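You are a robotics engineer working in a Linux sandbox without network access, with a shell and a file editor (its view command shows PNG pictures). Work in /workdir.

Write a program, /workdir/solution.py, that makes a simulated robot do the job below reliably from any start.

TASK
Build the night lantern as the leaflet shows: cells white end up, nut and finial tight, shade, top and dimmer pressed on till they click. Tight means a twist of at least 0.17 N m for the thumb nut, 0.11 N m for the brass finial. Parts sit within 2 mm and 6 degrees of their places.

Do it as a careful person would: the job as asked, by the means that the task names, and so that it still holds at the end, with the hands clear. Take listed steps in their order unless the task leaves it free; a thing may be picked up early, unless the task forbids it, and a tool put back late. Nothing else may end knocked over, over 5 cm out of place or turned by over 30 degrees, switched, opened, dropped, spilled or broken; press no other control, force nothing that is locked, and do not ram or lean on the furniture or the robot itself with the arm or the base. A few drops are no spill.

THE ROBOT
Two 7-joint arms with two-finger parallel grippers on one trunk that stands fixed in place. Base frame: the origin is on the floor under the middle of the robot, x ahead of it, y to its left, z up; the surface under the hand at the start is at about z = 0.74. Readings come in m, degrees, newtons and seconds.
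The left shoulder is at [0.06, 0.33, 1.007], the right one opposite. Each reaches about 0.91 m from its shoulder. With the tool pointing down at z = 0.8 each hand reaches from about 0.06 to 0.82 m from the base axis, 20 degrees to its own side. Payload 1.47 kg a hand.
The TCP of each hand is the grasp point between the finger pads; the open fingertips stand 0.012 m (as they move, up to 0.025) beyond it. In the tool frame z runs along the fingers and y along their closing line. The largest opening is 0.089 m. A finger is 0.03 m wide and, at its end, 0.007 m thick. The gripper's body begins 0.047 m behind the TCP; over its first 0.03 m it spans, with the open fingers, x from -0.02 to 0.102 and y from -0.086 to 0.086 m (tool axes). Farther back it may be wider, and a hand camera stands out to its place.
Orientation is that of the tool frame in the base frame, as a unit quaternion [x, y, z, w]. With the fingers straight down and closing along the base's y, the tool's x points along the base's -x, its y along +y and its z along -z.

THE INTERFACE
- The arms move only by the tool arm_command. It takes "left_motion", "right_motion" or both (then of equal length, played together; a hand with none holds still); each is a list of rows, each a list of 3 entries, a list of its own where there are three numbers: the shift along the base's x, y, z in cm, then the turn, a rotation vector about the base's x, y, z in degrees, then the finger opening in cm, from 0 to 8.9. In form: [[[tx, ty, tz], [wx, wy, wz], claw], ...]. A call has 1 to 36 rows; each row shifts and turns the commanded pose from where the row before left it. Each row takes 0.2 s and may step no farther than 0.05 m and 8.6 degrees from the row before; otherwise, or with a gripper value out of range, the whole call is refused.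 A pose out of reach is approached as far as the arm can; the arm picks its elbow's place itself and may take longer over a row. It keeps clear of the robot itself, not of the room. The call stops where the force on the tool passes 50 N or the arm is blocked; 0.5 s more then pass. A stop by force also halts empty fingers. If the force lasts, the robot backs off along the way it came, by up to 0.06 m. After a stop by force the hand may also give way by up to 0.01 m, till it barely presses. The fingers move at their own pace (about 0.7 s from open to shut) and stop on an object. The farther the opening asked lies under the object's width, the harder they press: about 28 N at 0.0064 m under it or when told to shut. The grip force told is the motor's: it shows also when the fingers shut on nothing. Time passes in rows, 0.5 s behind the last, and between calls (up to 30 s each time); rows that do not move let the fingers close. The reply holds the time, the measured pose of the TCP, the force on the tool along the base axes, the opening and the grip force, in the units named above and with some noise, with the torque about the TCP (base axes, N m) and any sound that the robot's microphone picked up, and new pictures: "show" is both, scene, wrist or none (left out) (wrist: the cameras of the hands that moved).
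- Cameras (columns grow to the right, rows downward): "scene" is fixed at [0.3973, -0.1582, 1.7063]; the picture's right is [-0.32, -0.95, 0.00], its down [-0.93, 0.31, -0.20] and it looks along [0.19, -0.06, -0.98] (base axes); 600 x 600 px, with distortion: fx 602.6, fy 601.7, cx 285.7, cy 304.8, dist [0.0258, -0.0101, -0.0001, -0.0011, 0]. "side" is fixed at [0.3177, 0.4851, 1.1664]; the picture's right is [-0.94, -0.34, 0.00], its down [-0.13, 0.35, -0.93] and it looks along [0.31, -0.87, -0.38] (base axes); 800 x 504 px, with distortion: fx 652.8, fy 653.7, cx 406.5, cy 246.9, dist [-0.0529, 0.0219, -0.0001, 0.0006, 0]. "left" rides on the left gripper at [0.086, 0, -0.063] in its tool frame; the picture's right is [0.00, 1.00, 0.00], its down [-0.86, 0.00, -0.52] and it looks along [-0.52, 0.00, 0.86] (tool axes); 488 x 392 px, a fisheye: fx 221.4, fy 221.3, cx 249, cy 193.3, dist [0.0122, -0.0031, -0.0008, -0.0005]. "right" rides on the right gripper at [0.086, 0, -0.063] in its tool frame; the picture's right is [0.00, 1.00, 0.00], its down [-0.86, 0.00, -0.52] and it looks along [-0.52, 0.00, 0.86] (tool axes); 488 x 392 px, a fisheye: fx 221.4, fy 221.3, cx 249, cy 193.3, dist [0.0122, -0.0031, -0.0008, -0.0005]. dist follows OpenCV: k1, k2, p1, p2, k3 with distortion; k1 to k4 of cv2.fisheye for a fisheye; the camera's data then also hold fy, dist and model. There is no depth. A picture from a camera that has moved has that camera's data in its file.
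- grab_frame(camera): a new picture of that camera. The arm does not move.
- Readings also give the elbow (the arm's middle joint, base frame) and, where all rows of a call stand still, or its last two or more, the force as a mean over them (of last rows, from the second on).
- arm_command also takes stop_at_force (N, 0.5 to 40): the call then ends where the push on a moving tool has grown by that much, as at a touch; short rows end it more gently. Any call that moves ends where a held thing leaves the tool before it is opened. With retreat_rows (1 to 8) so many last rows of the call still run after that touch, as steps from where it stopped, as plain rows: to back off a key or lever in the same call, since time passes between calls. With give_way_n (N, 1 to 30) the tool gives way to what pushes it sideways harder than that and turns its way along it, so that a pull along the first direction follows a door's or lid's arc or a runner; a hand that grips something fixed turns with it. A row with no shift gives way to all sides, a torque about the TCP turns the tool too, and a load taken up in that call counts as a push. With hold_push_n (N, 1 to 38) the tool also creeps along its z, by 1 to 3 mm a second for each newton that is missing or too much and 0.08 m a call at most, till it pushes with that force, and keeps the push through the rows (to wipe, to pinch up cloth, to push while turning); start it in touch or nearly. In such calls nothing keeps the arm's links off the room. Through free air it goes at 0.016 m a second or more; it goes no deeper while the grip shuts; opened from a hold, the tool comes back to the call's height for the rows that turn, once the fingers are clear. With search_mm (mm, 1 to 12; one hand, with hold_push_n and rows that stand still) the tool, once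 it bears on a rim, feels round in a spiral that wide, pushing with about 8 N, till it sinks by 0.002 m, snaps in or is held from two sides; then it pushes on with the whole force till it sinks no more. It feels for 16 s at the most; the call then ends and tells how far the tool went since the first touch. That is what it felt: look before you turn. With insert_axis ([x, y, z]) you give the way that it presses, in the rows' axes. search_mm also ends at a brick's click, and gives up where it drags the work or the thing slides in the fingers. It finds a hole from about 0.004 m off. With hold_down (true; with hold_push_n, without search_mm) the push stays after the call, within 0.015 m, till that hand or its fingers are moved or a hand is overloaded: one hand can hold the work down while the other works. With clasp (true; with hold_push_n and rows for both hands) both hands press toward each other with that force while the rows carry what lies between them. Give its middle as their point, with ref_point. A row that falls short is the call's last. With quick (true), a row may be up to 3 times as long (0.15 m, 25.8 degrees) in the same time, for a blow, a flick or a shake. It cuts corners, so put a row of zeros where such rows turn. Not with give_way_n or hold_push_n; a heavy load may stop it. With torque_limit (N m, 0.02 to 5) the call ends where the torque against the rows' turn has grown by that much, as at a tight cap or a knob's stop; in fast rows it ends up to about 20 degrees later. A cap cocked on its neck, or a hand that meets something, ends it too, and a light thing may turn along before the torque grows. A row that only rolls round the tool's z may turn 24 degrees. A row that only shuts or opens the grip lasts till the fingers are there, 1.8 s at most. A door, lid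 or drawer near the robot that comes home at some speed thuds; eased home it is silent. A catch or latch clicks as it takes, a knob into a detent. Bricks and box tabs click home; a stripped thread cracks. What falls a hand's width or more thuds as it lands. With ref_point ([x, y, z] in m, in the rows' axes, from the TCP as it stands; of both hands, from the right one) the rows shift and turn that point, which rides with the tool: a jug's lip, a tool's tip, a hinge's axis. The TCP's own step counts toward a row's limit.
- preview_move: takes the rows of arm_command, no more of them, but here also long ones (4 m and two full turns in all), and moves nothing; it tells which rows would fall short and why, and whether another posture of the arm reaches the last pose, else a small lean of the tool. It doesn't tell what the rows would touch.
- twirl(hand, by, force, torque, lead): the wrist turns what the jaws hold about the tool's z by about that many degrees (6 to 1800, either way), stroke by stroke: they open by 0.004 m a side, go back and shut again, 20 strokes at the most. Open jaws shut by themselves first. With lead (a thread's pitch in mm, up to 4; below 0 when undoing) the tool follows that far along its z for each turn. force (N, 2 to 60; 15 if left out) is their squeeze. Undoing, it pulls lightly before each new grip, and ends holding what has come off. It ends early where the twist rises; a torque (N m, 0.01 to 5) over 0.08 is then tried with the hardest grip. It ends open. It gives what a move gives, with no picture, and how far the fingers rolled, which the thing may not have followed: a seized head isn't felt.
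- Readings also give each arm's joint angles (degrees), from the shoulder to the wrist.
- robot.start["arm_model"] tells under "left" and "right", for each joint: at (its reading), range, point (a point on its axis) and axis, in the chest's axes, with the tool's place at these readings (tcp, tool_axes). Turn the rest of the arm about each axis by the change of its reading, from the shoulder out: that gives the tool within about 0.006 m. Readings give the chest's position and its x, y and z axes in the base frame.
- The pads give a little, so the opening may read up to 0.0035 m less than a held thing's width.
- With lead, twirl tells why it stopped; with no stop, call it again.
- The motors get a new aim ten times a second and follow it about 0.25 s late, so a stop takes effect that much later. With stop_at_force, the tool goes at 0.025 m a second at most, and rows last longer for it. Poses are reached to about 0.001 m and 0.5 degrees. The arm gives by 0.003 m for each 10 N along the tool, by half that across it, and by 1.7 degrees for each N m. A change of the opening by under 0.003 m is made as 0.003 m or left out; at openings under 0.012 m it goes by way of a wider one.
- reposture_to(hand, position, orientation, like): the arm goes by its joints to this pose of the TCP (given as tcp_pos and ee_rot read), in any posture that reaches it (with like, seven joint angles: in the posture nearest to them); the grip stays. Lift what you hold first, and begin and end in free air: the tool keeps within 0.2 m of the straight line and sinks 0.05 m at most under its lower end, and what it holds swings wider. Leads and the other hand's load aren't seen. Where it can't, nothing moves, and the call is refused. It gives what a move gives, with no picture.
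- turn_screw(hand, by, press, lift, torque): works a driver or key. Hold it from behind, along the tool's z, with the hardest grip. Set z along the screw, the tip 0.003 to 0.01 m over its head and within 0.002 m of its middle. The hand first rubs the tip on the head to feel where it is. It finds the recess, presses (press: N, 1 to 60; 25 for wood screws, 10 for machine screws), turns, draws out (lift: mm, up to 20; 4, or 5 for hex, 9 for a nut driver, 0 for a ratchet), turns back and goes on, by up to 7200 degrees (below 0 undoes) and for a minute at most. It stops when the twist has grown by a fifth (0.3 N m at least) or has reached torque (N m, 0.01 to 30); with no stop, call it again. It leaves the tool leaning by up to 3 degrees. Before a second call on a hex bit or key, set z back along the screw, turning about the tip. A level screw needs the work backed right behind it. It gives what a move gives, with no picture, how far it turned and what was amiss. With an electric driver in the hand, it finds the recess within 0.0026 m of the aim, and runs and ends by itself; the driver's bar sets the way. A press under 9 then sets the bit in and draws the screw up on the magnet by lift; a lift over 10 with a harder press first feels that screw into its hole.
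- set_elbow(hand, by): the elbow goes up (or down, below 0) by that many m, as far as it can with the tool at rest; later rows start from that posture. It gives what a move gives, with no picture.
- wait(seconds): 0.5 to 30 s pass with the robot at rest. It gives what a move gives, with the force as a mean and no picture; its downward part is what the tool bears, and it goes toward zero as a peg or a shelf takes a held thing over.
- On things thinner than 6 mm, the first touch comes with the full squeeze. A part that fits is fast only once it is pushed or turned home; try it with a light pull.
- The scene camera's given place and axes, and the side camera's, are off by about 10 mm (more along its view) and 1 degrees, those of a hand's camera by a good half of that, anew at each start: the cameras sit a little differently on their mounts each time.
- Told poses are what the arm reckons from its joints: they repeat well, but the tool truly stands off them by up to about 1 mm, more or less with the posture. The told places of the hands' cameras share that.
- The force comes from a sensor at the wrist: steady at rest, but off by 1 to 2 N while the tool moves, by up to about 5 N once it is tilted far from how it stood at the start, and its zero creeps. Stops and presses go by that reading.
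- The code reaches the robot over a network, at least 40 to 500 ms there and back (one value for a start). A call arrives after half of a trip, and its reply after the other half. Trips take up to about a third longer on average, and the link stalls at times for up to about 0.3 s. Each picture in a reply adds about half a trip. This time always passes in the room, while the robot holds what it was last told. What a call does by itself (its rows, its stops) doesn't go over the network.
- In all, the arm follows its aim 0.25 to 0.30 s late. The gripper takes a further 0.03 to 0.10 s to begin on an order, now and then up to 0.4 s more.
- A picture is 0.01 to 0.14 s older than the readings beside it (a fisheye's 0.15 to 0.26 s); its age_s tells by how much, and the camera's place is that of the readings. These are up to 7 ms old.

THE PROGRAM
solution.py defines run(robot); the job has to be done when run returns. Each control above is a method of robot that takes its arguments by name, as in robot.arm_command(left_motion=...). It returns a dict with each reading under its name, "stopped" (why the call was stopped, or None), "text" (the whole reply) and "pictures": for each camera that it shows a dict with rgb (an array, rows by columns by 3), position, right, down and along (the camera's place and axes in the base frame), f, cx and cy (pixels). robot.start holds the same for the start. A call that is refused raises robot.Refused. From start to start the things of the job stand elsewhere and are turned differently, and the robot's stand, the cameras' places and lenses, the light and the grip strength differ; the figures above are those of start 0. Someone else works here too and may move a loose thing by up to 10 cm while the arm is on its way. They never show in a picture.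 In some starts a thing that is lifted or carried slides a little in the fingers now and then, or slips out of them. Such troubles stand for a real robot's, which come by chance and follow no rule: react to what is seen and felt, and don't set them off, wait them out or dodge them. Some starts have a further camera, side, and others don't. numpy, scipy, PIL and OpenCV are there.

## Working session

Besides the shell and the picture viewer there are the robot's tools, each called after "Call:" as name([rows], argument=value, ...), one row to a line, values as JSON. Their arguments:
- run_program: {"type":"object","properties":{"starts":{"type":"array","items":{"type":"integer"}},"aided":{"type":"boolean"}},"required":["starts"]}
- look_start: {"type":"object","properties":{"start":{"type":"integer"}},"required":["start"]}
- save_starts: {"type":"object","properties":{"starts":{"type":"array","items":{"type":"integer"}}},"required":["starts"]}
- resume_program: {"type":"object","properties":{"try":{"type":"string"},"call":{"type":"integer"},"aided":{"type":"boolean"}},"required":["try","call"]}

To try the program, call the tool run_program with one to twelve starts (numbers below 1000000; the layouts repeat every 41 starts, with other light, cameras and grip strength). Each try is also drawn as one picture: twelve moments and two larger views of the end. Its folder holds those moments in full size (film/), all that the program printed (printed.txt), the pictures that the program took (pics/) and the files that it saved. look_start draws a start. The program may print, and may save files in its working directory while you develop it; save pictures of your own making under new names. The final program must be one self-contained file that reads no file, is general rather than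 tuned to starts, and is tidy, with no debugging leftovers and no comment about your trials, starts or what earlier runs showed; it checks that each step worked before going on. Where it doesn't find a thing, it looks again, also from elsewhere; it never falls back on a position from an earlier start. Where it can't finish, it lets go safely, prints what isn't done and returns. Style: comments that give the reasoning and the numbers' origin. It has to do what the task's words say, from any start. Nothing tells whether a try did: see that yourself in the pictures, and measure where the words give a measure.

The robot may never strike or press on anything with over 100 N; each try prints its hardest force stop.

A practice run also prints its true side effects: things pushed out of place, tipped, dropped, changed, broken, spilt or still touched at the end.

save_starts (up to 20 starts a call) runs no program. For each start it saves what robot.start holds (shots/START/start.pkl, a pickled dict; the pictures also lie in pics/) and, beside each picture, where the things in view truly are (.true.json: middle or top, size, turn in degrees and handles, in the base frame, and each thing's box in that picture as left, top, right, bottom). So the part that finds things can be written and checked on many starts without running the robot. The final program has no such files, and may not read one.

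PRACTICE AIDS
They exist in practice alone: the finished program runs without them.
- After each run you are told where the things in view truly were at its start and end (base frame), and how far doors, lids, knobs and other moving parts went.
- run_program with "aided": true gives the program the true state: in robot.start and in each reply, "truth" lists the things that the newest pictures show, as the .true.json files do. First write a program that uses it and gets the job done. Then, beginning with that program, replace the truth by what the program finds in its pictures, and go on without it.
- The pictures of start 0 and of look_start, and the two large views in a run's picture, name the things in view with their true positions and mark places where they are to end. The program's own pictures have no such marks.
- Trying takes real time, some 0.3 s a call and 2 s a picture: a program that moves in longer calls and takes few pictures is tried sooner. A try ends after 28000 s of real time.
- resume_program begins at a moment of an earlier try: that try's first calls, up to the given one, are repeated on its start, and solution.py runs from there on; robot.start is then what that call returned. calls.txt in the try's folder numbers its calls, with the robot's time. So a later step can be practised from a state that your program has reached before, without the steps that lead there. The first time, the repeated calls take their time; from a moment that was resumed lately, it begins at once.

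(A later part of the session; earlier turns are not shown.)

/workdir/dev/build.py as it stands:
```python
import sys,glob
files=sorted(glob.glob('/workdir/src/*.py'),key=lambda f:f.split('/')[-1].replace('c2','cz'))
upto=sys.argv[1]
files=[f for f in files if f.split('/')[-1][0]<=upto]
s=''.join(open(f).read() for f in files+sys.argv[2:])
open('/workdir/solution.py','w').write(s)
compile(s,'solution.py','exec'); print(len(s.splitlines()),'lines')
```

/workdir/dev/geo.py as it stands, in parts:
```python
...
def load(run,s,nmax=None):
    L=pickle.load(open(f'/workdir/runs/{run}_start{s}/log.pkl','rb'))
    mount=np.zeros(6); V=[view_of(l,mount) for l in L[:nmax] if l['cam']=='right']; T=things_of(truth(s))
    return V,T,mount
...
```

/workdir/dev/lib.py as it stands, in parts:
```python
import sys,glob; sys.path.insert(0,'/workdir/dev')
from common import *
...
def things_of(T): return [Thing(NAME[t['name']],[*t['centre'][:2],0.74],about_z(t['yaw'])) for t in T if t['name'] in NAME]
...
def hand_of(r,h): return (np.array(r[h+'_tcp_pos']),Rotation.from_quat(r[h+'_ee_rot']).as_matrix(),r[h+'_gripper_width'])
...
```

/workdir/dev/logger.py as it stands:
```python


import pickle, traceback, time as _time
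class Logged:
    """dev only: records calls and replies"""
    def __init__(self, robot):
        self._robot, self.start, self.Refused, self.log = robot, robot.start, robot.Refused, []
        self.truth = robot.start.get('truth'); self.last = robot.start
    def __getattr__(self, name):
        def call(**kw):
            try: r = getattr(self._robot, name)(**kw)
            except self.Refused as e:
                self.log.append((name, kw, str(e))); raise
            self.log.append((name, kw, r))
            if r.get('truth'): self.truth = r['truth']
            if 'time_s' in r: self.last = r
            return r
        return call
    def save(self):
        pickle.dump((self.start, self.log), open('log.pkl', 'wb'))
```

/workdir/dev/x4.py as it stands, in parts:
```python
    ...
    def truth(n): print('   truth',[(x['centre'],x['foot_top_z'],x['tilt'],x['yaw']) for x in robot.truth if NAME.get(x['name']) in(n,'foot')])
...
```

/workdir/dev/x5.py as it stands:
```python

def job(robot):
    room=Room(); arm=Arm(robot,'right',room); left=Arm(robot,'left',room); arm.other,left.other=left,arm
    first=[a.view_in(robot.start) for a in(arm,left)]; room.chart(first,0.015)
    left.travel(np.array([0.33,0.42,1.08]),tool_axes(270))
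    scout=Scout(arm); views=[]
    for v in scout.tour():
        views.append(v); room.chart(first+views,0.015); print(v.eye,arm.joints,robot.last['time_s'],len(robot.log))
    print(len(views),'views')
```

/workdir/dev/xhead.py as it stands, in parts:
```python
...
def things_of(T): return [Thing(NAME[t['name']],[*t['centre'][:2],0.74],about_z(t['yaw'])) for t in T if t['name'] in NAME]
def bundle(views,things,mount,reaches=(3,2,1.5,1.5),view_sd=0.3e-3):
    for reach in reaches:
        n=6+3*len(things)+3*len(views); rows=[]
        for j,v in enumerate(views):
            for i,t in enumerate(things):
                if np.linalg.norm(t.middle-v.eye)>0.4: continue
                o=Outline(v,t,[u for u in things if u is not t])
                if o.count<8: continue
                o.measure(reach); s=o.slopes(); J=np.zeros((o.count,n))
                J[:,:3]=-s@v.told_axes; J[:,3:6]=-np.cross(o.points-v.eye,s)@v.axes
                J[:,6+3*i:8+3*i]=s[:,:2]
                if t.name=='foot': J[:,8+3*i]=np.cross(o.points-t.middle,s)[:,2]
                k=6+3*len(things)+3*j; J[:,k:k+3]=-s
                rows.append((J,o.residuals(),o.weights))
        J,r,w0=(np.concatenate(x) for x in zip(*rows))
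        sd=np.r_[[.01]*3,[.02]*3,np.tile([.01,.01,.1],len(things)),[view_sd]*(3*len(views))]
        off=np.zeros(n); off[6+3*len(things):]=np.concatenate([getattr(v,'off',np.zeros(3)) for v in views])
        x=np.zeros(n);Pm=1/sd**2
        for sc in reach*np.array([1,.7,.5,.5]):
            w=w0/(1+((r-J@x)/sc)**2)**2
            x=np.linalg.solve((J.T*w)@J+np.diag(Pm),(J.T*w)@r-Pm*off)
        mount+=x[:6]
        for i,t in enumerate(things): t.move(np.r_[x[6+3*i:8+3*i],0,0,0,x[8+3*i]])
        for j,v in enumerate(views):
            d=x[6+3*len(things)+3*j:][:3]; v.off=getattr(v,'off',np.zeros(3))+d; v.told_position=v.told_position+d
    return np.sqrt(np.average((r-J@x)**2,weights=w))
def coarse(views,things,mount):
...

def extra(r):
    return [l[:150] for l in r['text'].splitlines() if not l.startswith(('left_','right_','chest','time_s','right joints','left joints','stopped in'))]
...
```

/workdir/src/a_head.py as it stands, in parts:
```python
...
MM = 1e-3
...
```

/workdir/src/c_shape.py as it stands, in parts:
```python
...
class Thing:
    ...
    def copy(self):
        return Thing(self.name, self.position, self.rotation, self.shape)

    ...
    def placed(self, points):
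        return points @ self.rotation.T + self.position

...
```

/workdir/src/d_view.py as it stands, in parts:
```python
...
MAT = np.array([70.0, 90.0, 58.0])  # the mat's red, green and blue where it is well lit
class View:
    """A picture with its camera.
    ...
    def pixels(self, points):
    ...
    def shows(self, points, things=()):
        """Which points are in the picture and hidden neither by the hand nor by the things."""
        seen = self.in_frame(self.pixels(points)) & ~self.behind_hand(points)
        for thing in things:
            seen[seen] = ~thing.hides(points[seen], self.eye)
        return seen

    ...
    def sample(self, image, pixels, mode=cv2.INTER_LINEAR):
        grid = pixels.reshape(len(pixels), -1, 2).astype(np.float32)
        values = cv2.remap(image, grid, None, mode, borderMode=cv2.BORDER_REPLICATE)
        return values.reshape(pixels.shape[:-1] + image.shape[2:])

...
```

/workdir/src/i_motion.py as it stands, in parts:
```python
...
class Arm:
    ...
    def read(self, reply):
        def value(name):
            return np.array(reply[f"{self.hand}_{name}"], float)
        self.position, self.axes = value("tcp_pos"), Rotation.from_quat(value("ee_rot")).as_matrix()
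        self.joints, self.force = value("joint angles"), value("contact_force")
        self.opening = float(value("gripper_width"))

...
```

Call:
run_program(starts=[2,6,8,17], aided=true)

```text
start 2: the program ran to its end; ended at 28 s after 18 calls; force stops 0; side effects: none; picture: runs/014_start2/film.png
truly, at the start (base frame, m): lantern foot middle [0.677, -0.235, 0.783], turned -92.0 degrees; green cell middle [0.68, -0.079, 0.765], turned -178.0 degrees; green cell middle [0.586, -0.136, 0.765], turned -102.0 degrees; green cell middle [0.651, -0.327, 0.765], turned 73.0 degrees; battery barrel middle [0.739, -0.099, 0.766], turned -21.0 degrees; brass collar middle [0.79, 0.056, 0.746], turned 177.0 degrees; light plate middle [0.496, -0.059, 0.747], turned 159.0 degrees; amber filter middle [0.502, -0.17, 0.757], turned 39.0 degrees; thumb nut middle [0.582, -0.313, 0.748], turned 115.0 degrees; lantern shade middle [0.801, -0.211, 0.766], turned 72.0 degrees; lantern top middle [0.723, -0.446, 0.753], turned -101.0 degrees; brass finial middle [0.653, -0.449, 0.754], turned -56.0 degrees; dimmer cap middle [0.537, -0.225, 0.747], turned 106.0 degrees; anchor winch middle [0.575, 0.115, 0.747], turned -90.0 degrees; foremast middle [0.675, 0.115, 0.771], turned -90.0 degrees; deck crane middle [0.575, 0.2, 0.755], turned -90.0 degrees
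truly, at the end (base frame, m): lantern foot middle [0.677, -0.235, 0.783], turned -92.0 degrees; green cell middle [0.68, -0.079, 0.765], turned -178.0 degrees; green cell middle [0.586, -0.136, 0.765], turned -102.0 degrees; green cell middle [0.651, -0.327, 0.765], turned 73.0 degrees; battery barrel middle [0.739, -0.099, 0.766], turned -21.0 degrees; brass collar middle [0.79, 0.056, 0.746], turned 177.0 degrees; light plate middle [0.496, -0.059, 0.747], turned 159.0 degrees; amber filter middle [0.502, -0.17, 0.757], turned 39.0 degrees; thumb nut middle [0.582, -0.313, 0.748], turned 115.0 degrees; lantern shade middle [0.801, -0.211, 0.766], turned 72.0 degrees; lantern top middle [0.723, -0.446, 0.753], turned -101.0 degrees; brass finial middle [0.653, -0.449, 0.754], turned -56.0 degrees; dimmer cap middle [0.537, -0.225, 0.747], turned 106.0 degrees; anchor winch middle [0.575, 0.115, 0.747], turned -90.0 degrees; foremast middle [0.675, 0.115, 0.771], turned -90.0 degrees; deck crane middle [0.575, 0.2, 0.755], turned -90.0 degrees
[ 0.49 -0.19  0.99] [-113.   -58.7   96.4   89.5   53.6   99.   160.5] 6.0 3
[ 0.52 -0.37  0.99] [-115.6  -49.9  100.1  100.    36.7   80.8  111.2] 9.1 5
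[ 0.64 -0.4   0.99] [-123.6  -51.9  106.6   92.    36.6   70.    69.5] 11.9 7
[ 0.72 -0.31  1.04] [-117.5  -49.4  104.6   89.9   41.    65.6   29.7] 14.9 9
[ 0.75 -0.2   1.02] [-113.5  -49.9  105.5   92.9   53.7   61.8  -17.1] 18.1 11
[ 0.77 -0.02  0.99] [-126.7  -58.8  117.4   66.7   61.8   71.2  -50.1] 22.4 14
[0.64 0.02 0.99] [-117.4  -53.7  112.6   79.3   64.4   80.3  -97.8] 25.6 16
[0.57 0.   0.99] [-114.6  -51.8  110.9   82.2   60.9   87.3 -124.8] 28.4 18
8 views

start 6: the program ran to its end; ended at 27 s after 17 calls; force stops 0; side effects: none; picture: runs/014_start6/film.png
truly, at the start (base frame, m): lantern foot middle [0.625, -0.485, 0.783], turned -136.0 degrees; green cell middle [0.639, -0.114, 0.765], turned 41.0 degrees; green cell middle [0.481, -0.136, 0.765], turned -102.0 degrees; green cell middle [0.566, -0.238, 0.765], turned -34.0 degrees; battery barrel middle [0.61, 0.03, 0.766], turned 133.0 degrees; brass collar middle [0.641, -0.267, 0.746], turned 49.0 degrees; light plate middle [0.733, -0.085, 0.747], turned -135.0 degrees; amber filter middle [0.48, -0.073, 0.757], turned 83.0 degrees; thumb nut middle [0.346, -0.288, 0.748], turned 99.0 degrees; lantern shade middle [0.545, -0.167, 0.766], turned -59.0 degrees; lantern top middle [0.369, -0.344, 0.753], turned -89.0 degrees; brass finial middle [0.5, -0.277, 0.754], turned -65.0 degrees; dimmer cap middle [0.55, -0.363, 0.747], turned 0.0 degrees; anchor winch middle [0.475, 0.115, 0.747], turned -90.0 degrees; foremast middle [0.575, 0.115, 0.771], turned -90.0 degrees
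truly, at the end (base frame, m): lantern foot middle [0.625, -0.485, 0.783], turned -136.0 degrees; green cell middle [0.639, -0.114, 0.765], turned 41.0 degrees; green cell middle [0.481, -0.136, 0.765], turned -102.0 degrees; green cell middle [0.566, -0.238, 0.765], turned -34.0 degrees; battery barrel middle [0.61, 0.03, 0.766], turned 133.0 degrees; brass collar middle [0.641, -0.267, 0.746], turned 49.0 degrees; light plate middle [0.733, -0.085, 0.747], turned -135.0 degrees; amber filter middle [0.48, -0.073, 0.757], turned 83.0 degrees; thumb nut middle [0.346, -0.288, 0.748], turned 99.0 degrees; lantern shade middle [0.545, -0.167, 0.766], turned -59.0 degrees; lantern top middle [0.369, -0.344, 0.753], turned -89.0 degrees; brass finial middle [0.5, -0.277, 0.754], turned -65.0 degrees; dimmer cap middle [0.55, -0.363, 0.747], turned 0.0 degrees; anchor winch middle [0.475, 0.115, 0.747], turned -90.0 degrees; foremast middle [0.575, 0.115, 0.771], turned -90.0 degrees; deck crane middle [0.475, 0.2, 0.755], turned -90.0 degrees
[ 0.4  -0.2   0.99] [-92.6 -46.3  90.8 112.7  44.   88.2 161.8] 6.4 3
[ 0.43 -0.38  0.99] [-95.1 -45.6  86.5 121.   33.9  75.6 108.9] 9.6 5
[ 0.55 -0.41  0.99] [-103.6  -47.2   93.9  114.8   36.2   63.9   65.7] 12.5 7
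[ 0.68 -0.38  0.99] [-113.1  -49.   100.8  106.5   46.7   57.    18.3] 15.5 9
[ 0.7  -0.2   0.99] [-103.9  -48.6  101.8  105.8   56.6   56.6  -21. ] 18.3 11
[ 0.68 -0.02  0.99] [-104.7  -50.3  107.1   94.7   63.1   65.4  -57.1] 21.1 13
[0.55 0.01 0.99] [ -95.6  -46.8  101.1  103.1   63.7   75.5 -101.8] 24.2 15
[ 0.48 -0.    0.99] [ -92.1  -45.4   98.7  105.6   59.5   81.8 -128.1] 27.0 17
8 views

start 8: the program ran to its end; ended at 33 s after 18 calls; force stops 0; side effects: none; picture: runs/014_start8/film.png
truly, at the start (base frame, m): lantern foot middle [0.459, -0.156, 0.783], turned 171.0 degrees; green cell middle [0.572, -0.016, 0.765], turned 110.0 degrees; green cell middle [0.612, -0.049, 0.765], turned 122.0 degrees; green cell middle [0.668, -0.213, 0.765], turned -9.0 degrees; battery barrel middle [0.751, -0.202, 0.766], turned 1.0 degrees; brass collar middle [0.813, 0.012, 0.746], turned 100.0 degrees; light plate middle [0.832, -0.21, 0.747], turned -51.0 degrees; amber filter middle [0.501, -0.317, 0.757], turned -116.0 degrees; thumb nut middle [0.596, -0.22, 0.748], turned 43.0 degrees; lantern shade middle [0.653, -0.294, 0.766], turned -138.0 degrees; lantern top middle [0.701, -0.466, 0.753], turned -16.0 degrees; brass finial middle [0.428, -0.298, 0.754], turned -84.0 degrees; dimmer cap middle [0.638, -0.408, 0.747], turned -74.0 degrees; anchor winch middle [0.575, 0.115, 0.747], turned -90.0 degrees; deck crane middle [0.575, 0.2, 0.755], turned -90.0 degrees; foremast middle [0.675, 0.115, 0.771], turned -90.0 degrees
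truly, at the end (base frame, m): lantern foot middle [0.459, -0.156, 0.783], turned 171.0 degrees; green cell middle [0.572, -0.016, 0.765], turned 110.0 degrees; green cell middle [0.612, -0.049, 0.765], turned 122.0 degrees; green cell middle [0.668, -0.213, 0.765], turned -9.0 degrees; battery barrel middle [0.751, -0.202, 0.766], turned 1.0 degrees; brass collar middle [0.813, 0.012, 0.746], turned 100.0 degrees; light plate middle [0.832, -0.21, 0.747], turned -51.0 degrees; amber filter middle [0.501, -0.317, 0.757], turned -116.0 degrees; thumb nut middle [0.596, -0.22, 0.748], turned 43.0 degrees; lantern shade middle [0.653, -0.294, 0.766], turned -138.0 degrees; lantern top middle [0.701, -0.466, 0.753], turned -16.0 degrees; brass finial middle [0.428, -0.298, 0.754], turned -84.0 degrees; dimmer cap middle [0.638, -0.408, 0.747], turned -74.0 degrees; anchor winch middle [0.575, 0.115, 0.747], turned -90.0 degrees; foremast middle [0.675, 0.115, 0.771], turned -90.0 degrees; deck crane middle [0.575, 0.2, 0.755], turned -90.0 degrees
[ 0.49 -0.19  0.99] [-112.6  -58.7   96.7   89.    53.6   99.   161.6] 6.1 3
[ 0.52 -0.36  0.99] [-115.1  -49.5  100.6   99.8   36.2   80.9  112.1] 11.6 6
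[ 0.64 -0.4   0.99] [-122.8  -51.8  106.8   92.1   36.2   69.8   70.6] 15.0 8
[ 0.77 -0.36  0.99] [-131.9  -55.4  112.2   81.5   44.8   63.6   25.3] 18.5 10
[ 0.79 -0.19  0.99] [-124.   -55.2  113.1   81.1   54.6   61.9  -14.3] 21.9 12
[ 0.77 -0.01  0.99] [-126.6  -59.1  117.8   66.    61.8   71.   -49.4] 25.4 14
[0.64 0.02 0.99] [-117.6  -53.9  113.2   78.2   64.3   80.3  -96.7] 28.9 16
[0.57 0.01 0.99] [-114.5  -52.1  111.3   81.5   61.2   87.2 -123.9] 32.3 18
8 views

start 17: the program ran to its end; ended at 31 s after 19 calls; force stops 0; side effects: none; picture: runs/014_start17/film.png
truly, at the start (base frame, m): lantern foot middle [0.429, -0.186, 0.783], turned -84.0 degrees; green cell middle [0.607, -0.074, 0.765], turned 164.0 degrees; green cell middle [0.498, -0.062, 0.765], turned -128.0 degrees; green cell middle [0.545, -0.516, 0.765], turned -18.0 degrees; battery barrel middle [0.585, -0.275, 0.766], turned -17.0 degrees; brass collar middle [0.756, -0.103, 0.746], turned 53.0 degrees; light plate middle [0.606, -0.439, 0.747], turned -7.0 degrees; amber filter middle [0.495, -0.31, 0.757], turned 175.0 degrees; thumb nut middle [0.547, -0.365, 0.748], turned -175.0 degrees; lantern shade middle [0.761, -0.445, 0.766], turned -6.0 degrees; lantern top middle [0.438, -0.479, 0.753], turned -136.0 degrees; brass finial middle [0.5, -0.414, 0.754], turned -84.0 degrees; dimmer cap middle [0.66, -0.271, 0.747], turned 81.0 degrees; anchor winch middle [0.525, 0.115, 0.747], turned -90.0 degrees; foremast middle [0.625, 0.115, 0.771], turned -90.0 degrees; deck crane middle [0.525, 0.2, 0.755], turned -90.0 degrees
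truly, at the end (base frame, m): lantern foot middle [0.429, -0.186, 0.783], turned -84.0 degrees; green cell middle [0.607, -0.074, 0.765], turned 164.0 degrees; green cell middle [0.498, -0.062, 0.765], turned -128.0 degrees; green cell middle [0.545, -0.516, 0.765], turned -18.0 degrees; battery barrel middle [0.585, -0.275, 0.766], turned -17.0 degrees; brass collar middle [0.756, -0.103, 0.746], turned 53.0 degrees; light plate middle [0.606, -0.439, 0.747], turned -7.0 degrees; amber filter middle [0.495, -0.31, 0.757], turned 175.0 degrees; thumb nut middle [0.547, -0.365, 0.748], turned -175.0 degrees; lantern shade middle [0.761, -0.445, 0.766], turned -6.0 degrees; lantern top middle [0.438, -0.479, 0.753], turned -136.0 degrees; brass finial middle [0.5, -0.414, 0.754], turned -84.0 degrees; dimmer cap middle [0.66, -0.271, 0.747], turned 81.0 degrees; anchor winch middle [0.525, 0.115, 0.747], turned -90.0 degrees; foremast middle [0.625, 0.115, 0.771], turned -90.0 degrees; deck crane middle [0.525, 0.2, 0.755], turned -90.0 degrees
[ 0.47 -0.2   1.  ] [-108.4  -49.    99.5   96.8   45.3   92.8  162.9] 6.6 3
[ 0.48 -0.37  0.99] [-106.7  -47.5   94.5  110.    35.3   78.1  109.8] 12.3 7
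[ 0.6  -0.41  0.99] [-114.8  -49.2  101.1  103.    36.6   67.    67.4] 15.3 9
[ 0.73 -0.38  0.99] [-123.7  -51.8  107.5   94.1   45.6   59.7   21.3] 18.3 11
[ 0.75 -0.2   0.99] [-115.1  -51.9  107.9   93.4   55.9   59.6  -18.1] 21.6 13
[ 0.73 -0.02  0.99] [-116.2  -54.3  112.8   81.2   62.6   68.   -54. ] 24.6 15
[0.6  0.01 0.99] [-107.6  -50.   107.6   91.2   64.3   78.  -100.3] 27.8 17
[ 0.53 -0.    0.99] [-104.3  -48.5  105.5   93.8   60.3   84.7 -127. ] 30.6 19
8 views
```

```bash
cd /workdir; sed -i 's/; print(v.eye,arm.joints.*$//' dev/x5.py; python3 dev/build.py j dev/logger.py dev/xhead.py dev/x5.py
```

```text
948 lines
```

Call:
run_program(starts=[13,14,20,24,25,27,28], aided=true)

```text
start 13: the program ran to its end; ended at 30 s after 20 calls; force stops 0; side effects: none; picture: runs/015_start13/film.png
truly, at the start (base frame, m): lantern foot middle [0.611, -0.148, 0.783], turned 99.0 degrees; green cell middle [0.655, -0.038, 0.765], turned 166.0 degrees; green cell middle [0.498, -0.003, 0.765], turned 125.0 degrees; green cell middle [0.509, -0.153, 0.765], turned -121.0 degrees; battery barrel middle [0.476, -0.091, 0.766], turned -81.0 degrees; brass collar middle [0.665, 0.079, 0.746], turned 87.0 degrees; light plate middle [0.57, -0.006, 0.747], turned 130.0 degrees; amber filter middle [0.629, -0.342, 0.757], turned -40.0 degrees; thumb nut middle [0.709, -0.187, 0.748], turned -164.0 degrees; lantern shade middle [0.473, -0.323, 0.766], turned -78.0 degrees; lantern top middle [0.625, -0.266, 0.753], turned -62.0 degrees; brass finial middle [0.449, -0.206, 0.754], turned 141.0 degrees; dimmer cap middle [0.575, -0.427, 0.747], turned 87.0 degrees; anchor winch middle [0.475, 0.165, 0.747], turned -90.0 degrees; foremast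 middle [0.575, 0.165, 0.771], turned -90.0 degrees; deck crane middle [0.475, 0.25, 0.755], turned -90.0 degrees
truly, at the end (base frame, m): lantern foot middle [0.611, -0.148, 0.783], turned 99.0 degrees; green cell middle [0.655, -0.038, 0.765], turned 166.0 degrees; green cell middle [0.498, -0.003, 0.765], turned 125.0 degrees; green cell middle [0.509, -0.153, 0.765], turned -121.0 degrees; battery barrel middle [0.476, -0.091, 0.766], turned -81.0 degrees; brass collar middle [0.665, 0.079, 0.746], turned 87.0 degrees; light plate middle [0.57, -0.006, 0.747], turned 130.0 degrees; amber filter middle [0.629, -0.342, 0.757], turned -40.0 degrees; thumb nut middle [0.709, -0.187, 0.748], turned -164.0 degrees; lantern shade middle [0.473, -0.323, 0.766], turned -78.0 degrees; lantern top middle [0.625, -0.266, 0.753], turned -62.0 degrees; brass finial middle [0.449, -0.206, 0.754], turned 141.0 degrees; dimmer cap middle [0.575, -0.427, 0.747], turned 87.0 degrees; anchor winch middle [0.475, 0.165, 0.747], turned -90.0 degrees; foremast middle [0.575, 0.165, 0.771], turned -90.0 degrees; deck crane middle [0.475, 0.25, 0.755], turned -90.0 degrees
8 views

start 14: the program ran to its end; ended at 27 s after 17 calls; force stops 0; side effects: none; picture: runs/015_start14/film.png
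truly, at the start (base frame, m): lantern foot middle [0.665, -0.298, 0.783], turned -94.0 degrees; green cell middle [0.762, 0.049, 0.765], turned 176.0 degrees; green cell middle [0.651, -0.097, 0.765], turned -176.0 degrees; green cell middle [0.476, -0.26, 0.765], turned -125.0 degrees; battery barrel middle [0.505, 0.019, 0.766], turned -175.0 degrees; brass collar middle [0.68, 0.034, 0.746], turned -116.0 degrees; light plate middle [0.409, 0.032, 0.747], turned -139.0 degrees; amber filter middle [0.537, -0.052, 0.757], turned -114.0 degrees; thumb nut middle [0.562, -0.217, 0.748], turned 173.0 degrees; lantern shade middle [0.442, -0.117, 0.766], turned -14.0 degrees; lantern top middle [0.523, -0.327, 0.753], turned 155.0 degrees; brass finial middle [0.37, -0.312, 0.754], turned -163.0 degrees; dimmer cap middle [0.526, -0.107, 0.747], turned 66.0 degrees; anchor winch middle [0.475, 0.165, 0.747], turned -90.0 degrees; foremast middle [0.575, 0.165, 0.771], turned -90.0 degrees; deck crane middle [0.475, 0.25, 0.755], turned -90.0 degrees
truly, at the end (base frame, m): lantern foot middle [0.665, -0.298, 0.783], turned -94.0 degrees; green cell middle [0.762, 0.049, 0.765], turned 176.0 degrees; green cell middle [0.651, -0.097, 0.765], turned -176.0 degrees; green cell middle [0.476, -0.26, 0.765], turned -125.0 degrees; battery barrel middle [0.505, 0.019, 0.766], turned -175.0 degrees; brass collar middle [0.68, 0.034, 0.746], turned -116.0 degrees; light plate middle [0.409, 0.032, 0.747], turned -139.0 degrees; amber filter middle [0.537, -0.052, 0.757], turned -114.0 degrees; thumb nut middle [0.562, -0.217, 0.748], turned 173.0 degrees; lantern shade middle [0.442, -0.117, 0.766], turned -14.0 degrees; lantern top middle [0.523, -0.327, 0.753],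 turned 155.0 degrees; brass finial middle [0.37, -0.312, 0.754], turned -163.0 degrees; dimmer cap middle [0.526, -0.107, 0.747], turned 66.0 degrees; anchor winch middle [0.475, 0.165, 0.747], turned -90.0 degrees; foremast middle [0.575, 0.165, 0.771], turned -90.0 degrees; deck crane middle [0.475, 0.25, 0.755], turned -90.0 degrees
8 views

start 20: the program ran to its end; ended at 28 s after 17 calls; force stops 0; side effects: none; picture: runs/015_start20/film.png
truly, at the start (base frame, m): lantern foot middle [0.379, -0.256, 0.783], turned -93.0 degrees; green cell middle [0.473, 0.066, 0.765], turned -52.0 degrees; green cell middle [0.489, -0.077, 0.765], turned 89.0 degrees; green cell middle [0.71, -0.219, 0.765], turned 9.0 degrees; battery barrel middle [0.618, -0.074, 0.766], turned -3.0 degrees; brass collar middle [0.758, -0.02, 0.746], turned -137.0 degrees; light plate middle [0.639, -0.217, 0.747], turned 111.0 degrees; amber filter middle [0.543, -0.136, 0.757], turned 163.0 degrees; thumb nut middle [0.474, -0.309, 0.748], turned -77.0 degrees; lantern shade middle [0.764, -0.12, 0.766], turned -130.0 degrees; lantern top middle [0.618, -0.353, 0.753], turned -41.0 degrees; brass finial middle [0.713, -0.305, 0.754], turned 134.0 degrees; dimmer cap middle [0.598, -0.137, 0.747], turned 73.0 degrees; anchor winch middle [0.525, 0.165, 0.747], turned -90.0 degrees; foremast middle [0.625, 0.165, 0.771], turned -90.0 degrees; deck crane middle [0.525, 0.25, 0.755], turned -90.0 degrees
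truly, at the end (base frame, m): lantern foot middle [0.379, -0.256, 0.783], turned -93.0 degrees; green cell middle [0.473, 0.066, 0.765], turned -52.0 degrees; green cell middle [0.489, -0.077, 0.765], turned 89.0 degrees; green cell middle [0.71, -0.219, 0.765], turned 9.0 degrees; battery barrel middle [0.618, -0.074, 0.766], turned -3.0 degrees; brass collar middle [0.758, -0.02, 0.746], turned -137.0 degrees; light plate middle [0.639, -0.217, 0.747], turned 111.0 degrees; amber filter middle [0.543, -0.136, 0.757], turned 163.0 degrees; thumb nut middle [0.474, -0.309, 0.748], turned -77.0 degrees; lantern shade middle [0.764, -0.12, 0.766], turned -130.0 degrees; lantern top middle [0.618, -0.353, 0.753], turned -41.0 degrees; brass finial middle [0.713, -0.305, 0.754], turned 134.0 degrees; dimmer cap middle [0.598, -0.137, 0.747], turned 73.0 degrees; anchor winch middle [0.525, 0.165, 0.747], turned -90.0 degrees; foremast middle [0.625, 0.165, 0.771], turned -90.0 degrees; deck crane middle [0.525, 0.25, 0.755], turned -90.0 degrees
8 views

start 24: the program ran to its end; ended at 31 s after 19 calls; force stops 0; side effects: none; picture: runs/015_start24/film.png
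truly, at the start (base frame, m): lantern foot middle [0.642, -0.176, 0.783], turned 173.0 degrees; green cell middle [0.618, -0.038, 0.765], turned -134.0 degrees; green cell middle [0.605, 0.036, 0.765], turned -71.0 degrees; green cell middle [0.501, -0.168, 0.765], turned -178.0 degrees; battery barrel middle [0.459, -0.077, 0.766], turned -49.0 degrees; brass collar middle [0.687, -0.038, 0.746], turned 113.0 degrees; light plate middle [0.37, -0.072, 0.747], turned -66.0 degrees; amber filter middle [0.802, -0.24, 0.757], turned -146.0 degrees; thumb nut middle [0.75, -0.154, 0.748], turned 69.0 degrees; lantern shade middle [0.683, -0.321, 0.766], turned 41.0 degrees; lantern top middle [0.466, -0.269, 0.753], turned -41.0 degrees; brass finial middle [0.606, -0.316, 0.754], turned -12.0 degrees; dimmer cap middle [0.784, -0.353, 0.747], turned -151.0 degrees; anchor winch middle [0.525, 0.165, 0.747], turned -90.0 degrees; foremast middle [0.625, 0.165, 0.771], turned -90.0 degrees; deck crane middle [0.525, 0.25, 0.755], turned -90.0 degrees
truly, at the end (base frame, m): lantern foot middle [0.642, -0.176, 0.783], turned 173.0 degrees; green cell middle [0.618, -0.038, 0.765], turned -134.0 degrees; green cell middle [0.605, 0.036, 0.765], turned -71.0 degrees; green cell middle [0.501, -0.168, 0.765], turned -178.0 degrees; battery barrel middle [0.459, -0.077, 0.766], turned -49.0 degrees; brass collar middle [0.687, -0.038, 0.746], turned 113.0 degrees; light plate middle [0.37, -0.072, 0.747], turned -66.0 degrees; amber filter middle [0.802, -0.24, 0.757], turned -146.0 degrees; thumb nut middle [0.75, -0.154, 0.748], turned 69.0 degrees; lantern shade middle [0.683, -0.321, 0.766], turned 41.0 degrees; lantern top middle [0.466, -0.269, 0.753], turned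 -41.0 degrees; brass finial middle [0.606, -0.316, 0.754], turned -12.0 degrees; dimmer cap middle [0.784, -0.353, 0.747], turned -151.0 degrees; anchor winch middle [0.525, 0.165, 0.747], turned -90.0 degrees; foremast middle [0.625, 0.165, 0.771], turned -90.0 degrees; deck crane middle [0.525, 0.25, 0.755], turned -90.0 degrees
8 views

start 25: the program ran to its end; ended at 28 s after 17 calls; force stops 0; side effects: none; picture: runs/015_start25/film.png
truly, at the start (base frame, m): lantern foot middle [0.751, -0.303, 0.783], turned -83.0 degrees; green cell middle [0.4, -0.17, 0.765], turned 65.0 degrees; green cell middle [0.537, -0.015, 0.765], turned -120.0 degrees; green cell middle [0.588, -0.151, 0.765], turned -78.0 degrees; battery barrel middle [0.631, 0.03, 0.766], turned 50.0 degrees; brass collar middle [0.618, -0.225, 0.746], turned -86.0 degrees; light plate middle [0.441, -0.095, 0.747], turned 95.0 degrees; amber filter middle [0.492, -0.46, 0.757], turned -111.0 degrees; thumb nut middle [0.608, -0.375, 0.748], turned -141.0 degrees; lantern shade middle [0.636, -0.464, 0.766], turned 140.0 degrees; lantern top middle [0.505, -0.344, 0.753], turned 5.0 degrees; brass finial middle [0.598, -0.32, 0.754], turned -135.0 degrees; dimmer cap middle [0.524, -0.078, 0.747], turned -166.0 degrees; anchor winch middle [0.525, 0.115, 0.747], turned -90.0 degrees; deck crane middle [0.525, 0.2, 0.755], turned -90.0 degrees; foremast middle [0.625, 0.115, 0.771], turned -90.0 degrees
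truly, at the end (base frame, m): lantern foot middle [0.751, -0.303, 0.783], turned -83.0 degrees; green cell middle [0.4, -0.17, 0.765], turned 65.0 degrees; green cell middle [0.537, -0.015, 0.765], turned -120.0 degrees; green cell middle [0.588, -0.151, 0.765], turned -78.0 degrees; battery barrel middle [0.631, 0.03, 0.766], turned 50.0 degrees; brass collar middle [0.618, -0.225, 0.746], turned -86.0 degrees; light plate middle [0.441, -0.095, 0.747], turned 95.0 degrees; amber filter middle [0.492, -0.46, 0.757], turned -111.0 degrees; thumb nut middle [0.608, -0.375, 0.748], turned -141.0 degrees; lantern shade middle [0.636, -0.464, 0.766], turned 140.0 degrees; lantern top middle [0.505, -0.344, 0.753], turned 5.0 degrees; brass finial middle [0.598, -0.32, 0.754], turned -135.0 degrees; dimmer cap middle [0.524, -0.078, 0.747], turned -166.0 degrees; anchor winch middle [0.525, 0.115, 0.747], turned -90.0 degrees; foremast middle [0.625, 0.115, 0.771], turned -90.0 degrees; deck crane middle [0.525, 0.2, 0.755], turned -90.0 degrees
8 views

start 27: the program ran to its end; ended at 30 s after 19 calls; force stops 0; side effects: none; picture: runs/015_start27/film.png
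truly, at the start (base frame, m): lantern foot middle [0.593, -0.104, 0.783], turned 33.0 degrees; green cell middle [0.733, 0.118, 0.765], turned 96.0 degrees; green cell middle [0.613, 0.003, 0.765], turned 106.0 degrees; green cell middle [0.571, -0.313, 0.765], turned -166.0 degrees; battery barrel middle [0.428, -0.06, 0.766], turned -91.0 degrees; brass collar middle [0.739, -0.049, 0.746], turned -24.0 degrees; light plate middle [0.51, -0.232, 0.747], turned 66.0 degrees; amber filter middle [0.351, -0.061, 0.757], turned -106.0 degrees; thumb nut middle [0.617, -0.311, 0.748], turned 155.0 degrees; lantern shade middle [0.713, -0.28, 0.766], turned 97.0 degrees; lantern top middle [0.353, -0.279, 0.753], turned 108.0 degrees; brass finial middle [0.357, -0.167, 0.754], turned 82.0 degrees; dimmer cap middle [0.445, -0.436, 0.747], turned -80.0 degrees; anchor winch middle [0.475, 0.165, 0.747], turned -90.0 degrees; foremast middle [0.575, 0.165, 0.771], turned -90.0 degrees; deck crane middle [0.475, 0.25, 0.755], turned -90.0 degrees
truly, at the end (base frame, m): lantern foot middle [0.593, -0.104, 0.783], turned 33.0 degrees; green cell middle [0.733, 0.118, 0.765], turned 96.0 degrees; green cell middle [0.613, 0.003, 0.765], turned 106.0 degrees; green cell middle [0.571, -0.313, 0.765], turned -166.0 degrees; battery barrel middle [0.428, -0.06, 0.766], turned -91.0 degrees; brass collar middle [0.739, -0.049, 0.746], turned -24.0 degrees; light plate middle [0.51, -0.232, 0.747], turned 66.0 degrees; amber filter middle [0.351, -0.061, 0.757], turned -106.0 degrees; thumb nut middle [0.617, -0.311, 0.748], turned 155.0 degrees; lantern shade middle [0.713, -0.28, 0.766], turned 97.0 degrees; lantern top middle [0.353, -0.279, 0.753], turned 108.0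 degrees; brass finial middle [0.357, -0.167, 0.754], turned 82.0 degrees; dimmer cap middle [0.445, -0.436, 0.747], turned -80.0 degrees; anchor winch middle [0.475, 0.165, 0.747], turned -90.0 degrees; foremast middle [0.575, 0.165, 0.771], turned -90.0 degrees; deck crane middle [0.475, 0.25, 0.755], turned -90.0 degrees
8 views

start 28: the program ran to its end; ended at 26 s after 17 calls; force stops 0; side effects: none; picture: runs/015_start28/film.png
truly, at the start (base frame, m): lantern foot middle [0.616, -0.103, 0.783], turned 108.0 degrees; green cell middle [0.383, -0.053, 0.765], turned 164.0 degrees; green cell middle [0.463, 0.019, 0.765], turned 25.0 degrees; green cell middle [0.358, -0.175, 0.765], turned -14.0 degrees; battery barrel middle [0.449, -0.232, 0.766], turned -20.0 degrees; brass collar middle [0.706, 0.119, 0.746], turned 82.0 degrees; light plate middle [0.683, 0.016, 0.747], turned 101.0 degrees; amber filter middle [0.584, 0.048, 0.757], turned 95.0 degrees; thumb nut middle [0.605, -0.26, 0.748], turned -18.0 degrees; lantern shade middle [0.724, -0.311, 0.766], turned 79.0 degrees; lantern top middle [0.437, -0.312, 0.753], turned -80.0 degrees; brass finial middle [0.734, -0.232, 0.754], turned 134.0 degrees; dimmer cap middle [0.521, 0.017, 0.747], turned 145.0 degrees; anchor winch middle [0.475, 0.165, 0.747], turned -90.0 degrees; foremast middle [0.575, 0.165, 0.771], turned -90.0 degrees; deck crane middle [0.475, 0.25, 0.755], turned -90.0 degrees
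truly, at the end (base frame, m): lantern foot middle [0.616, -0.103, 0.783], turned 108.0 degrees; green cell middle [0.383, -0.053, 0.765], turned 164.0 degrees; green cell middle [0.463, 0.019, 0.765], turned 25.0 degrees; green cell middle [0.358, -0.175, 0.765], turned -14.0 degrees; battery barrel middle [0.449, -0.232, 0.766], turned -20.0 degrees; brass collar middle [0.706, 0.119, 0.746], turned 82.0 degrees; light plate middle [0.683, 0.016, 0.747], turned 101.0 degrees; amber filter middle [0.584, 0.048, 0.757], turned 95.0 degrees; thumb nut middle [0.605, -0.26, 0.748], turned -18.0 degrees; lantern shade middle [0.724, -0.311, 0.766], turned 79.0 degrees; lantern top middle [0.437, -0.312, 0.753], turned -80.0 degrees; brass finial middle [0.734, -0.232, 0.754], turned 134.0 degrees; dimmer cap middle [0.521, 0.017, 0.747], turned 145.0 degrees; anchor winch middle [0.475, 0.165, 0.747], turned -90.0 degrees; foremast middle [0.575, 0.165, 0.771], turned -90.0 degrees; deck crane middle [0.475, 0.25, 0.755], turned -90.0 degrees
8 views
```

```bash
cd /workdir; cat >> dev/lib.py <<'E'
SURVEYS=sorted(glob.glob('/workdir/runs/01[45]_start*'))
def load_views(run,limit=None,mount=None):
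    st,log=pickle.load(open(run+'/log.pkl','rb')); mount=np.zeros(6) if mount is None else mount
    views=[View(r['pictures']['right'],mount,hand_of(r,'right')) for n,kw,r in log if not isinstance(r,str) and r.get('pictures') and 'right' in r['pictures']]
    return int(run.split('start')[-1]),st,views[:limit],mount
E
cat > /tmp/col.py <<'E'
import sys; sys.path.insert(0,'/workdir/dev')
from lib import *
src=open('/workdir/dev/xhead.py').read(); exec(src[src.index('def bundle'):src.index('def extra')])
import collections
C=collections.defaultdict(list); M={}
for run in SURVEYS:
    s,st,views,mount=load_views(run); things=things_of(truth(s)); P=np.array([t.position for t in things])
    coarse(views,things,mount); rms=bundle(views,things,mount); M[s]=mount.copy()
    print(s,round(rms,2),mount*1e3,'max err',np.abs(np.array([t.position for t in things])-P).max()*1e3)
    for t in things:
        for v in views:
            if np.linalg.norm(v.eye-t.middle)>0.4: continue
            a=np.linspace(0,2*np.pi,16,endpoint=False); ring=lambda r,z:t.placed(np.c_[r*np.cos(a),r*np.sin(a),0*a+z]*MM)
            spec={'foot':[('',42,12)],'cell':[('body',3,18),('end',3,46)],'barrel':[('',25,26)],'dimmer':[('',4,8)],'collar':[('',28.7,6)],'plate':[('',15,6)],'nut':[('',7,11)],'filter':[('',17.4,17)],'shade':[('',24,26)],'top':[('',14,11)],'finial':[('',6,18)]}[t.name]
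            for k,r,z in spec:
                p=ring(r,z); ok=v.shows(p,[u for u in things if u is not t])
                if ok.any(): C[t.name+k].append(v.sample(v.colours,v.pixels(p[ok]))) 
pickle.dump(M,open('/workdir/dev/mounts.pkl','wb'))
im=np.full((700,900,3),128,np.uint8)
for i,(k,c) in enumerate(C.items()):
    c=np.vstack(c); u=c/c.sum(1,keepdims=True); print(k,len(c),'median',np.median(c,0),'r',np.percentile(u[:,0],[5,25,50,75,95]),'g',np.percentile(u[:,1],[5,25,50,75,95]),'b',np.percentile(u[:,2],[5,25,50,75,95]),'sum',np.percentile(c.sum(1),[5,50,95]))
print('mat',MAT/MAT.sum())
E
time python3 /tmp/col.py
```

```text
17 0.28 [ 0.16 -0.54 -5.63  6.71 11.33 -4.47] max err 1.7126772603704987
2 0.36 [-3.98  2.47  9.4   3.01 10.61 -5.09] max err 1.9964552492644783
6 0.29 [ 4.66  4.21  0.11 -5.6  11.59  4.43] max err 2.0249121329676267
8 0.35 [  0.69  -6.22 -11.07   4.61  -7.26 -10.88] max err 1.7422837865562462
13 0.3 [ 0.48  6.74 -7.49 -0.97  6.18  1.73] max err 1.7552696088196096
14 0.29 [ -0.61   0.85  11.66 -10.16   2.75  -6.5 ] max err 1.8179376405110248
20 0.34 [-0.57 -1.81  2.58  0.59 -2.37 -2.66] max err 1.2412632408753677
24 0.28 [  0.91  -4.15  -6.96  -9.49 -15.42  -7.55] max err 1.3344199365656895
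25 0.32 [ -1.71   0.31 -10.58   1.66   3.35   7.83] max err 1.277179058834399
27 0.29 [ 4.14 -5.23 -7.32  2.05 -8.16 -6.28] max err 2.2103763924942177
28 0.29 [ 7.23 -1.87  7.62 -1.37  5.84  8.69] max err 2.3451450555144193
foot 976 median [22.72 31.03 93.45] r [0.13 0.14 0.17 0.22 0.32] g [0.19 0.2  0.21 0.25 0.32] b [0.36 0.53 0.62 0.66 0.68] sum [ 40.79 150.2  323.94]
cellbody 2754 median [13.56 38.29 14.87] r [0.13 0.18 0.2  0.23 0.34] g [0.36 0.54 0.58 0.61 0.68] b [0.18 0.21 0.22 0.24 0.29] sum [ 32.65  66.92 234.02]
cellend 2590 median [150.39 147.4  134.99] r [0.34 0.35 0.35 0.36 0.37] g [0.34 0.34 0.34 0.35 0.36] b [0.27 0.3  0.31 0.31 0.32] sum [120.84 433.35 575.83]
barrel 1024 median [12.12 18.99 33.92] r [0.09 0.15 0.19 0.24 0.28] g [0.18 0.24 0.29 0.33 0.37] b [0.35 0.44 0.52 0.6  0.73] sum [ 16.99  67.14 154.02]
collar 822 median [43.99 39.21  8.67] r [0.41 0.45 0.48 0.5  0.53] g [0.38 0.39 0.41 0.44 0.46] b [0.03 0.06 0.1  0.16 0.2 ] sum [ 37.33  91.1  306.88]
plate 782 median [146.54 141.93 119.77] r [0.35 0.35 0.36 0.36 0.38] g [0.34 0.34 0.35 0.35 0.36] b [0.26 0.29 0.3  0.31 0.32] sum [130.87 409.67 517.22]
filter 857 median [57.5  36.48  6.98] r [0.45 0.53 0.57 0.63 0.7 ] g [0.27 0.33 0.35 0.36 0.38] b [0.01 0.04 0.07 0.11 0.19] sum [ 36.94 101.16 274.33]
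nut 845 median [68.75 51.43 12.27] r [0.48 0.5  0.52 0.54 0.57] g [0.38 0.38 0.39 0.39 0.4 ] b [0.04 0.07 0.09 0.12 0.13] sum [ 64.81 131.63 417.31]
shade 843 median [69.16 70.78 55.61] r [0.35 0.35 0.35 0.36 0.37] g [0.34 0.35 0.36 0.36 0.38] b [0.26 0.28 0.29 0.3  0.31] sum [ 62.44 195.73 401.85]
top 640 median [110.54 108.33  97.37] r [0.33 0.34 0.35 0.36 0.36] g [0.33 0.34 0.34 0.35 0.35] b [0.28 0.3  0.31 0.32 0.33] sum [170.02 315.85 693.56]
finial 768 median [78.43 58.05 12.86] r [0.46 0.5  0.52 0.54 0.56] g [0.38 0.38 0.39 0.4  0.41] b [0.04 0.06 0.09 0.11 0.15] sum [ 78.71 148.97 417.89]
dimmer 880 median [32.57 33.09 29.83] r [0.33 0.34 0.34 0.35 0.37] g [0.34 0.34 0.35 0.36 0.37] b [0.26 0.3  0.31 0.32 0.32] sum [ 29.36  95.85 210.51]
mat [0.32 0.41 0.27]
real	0m18.182s
user	0m23.352s
sys	0m0.228s
```

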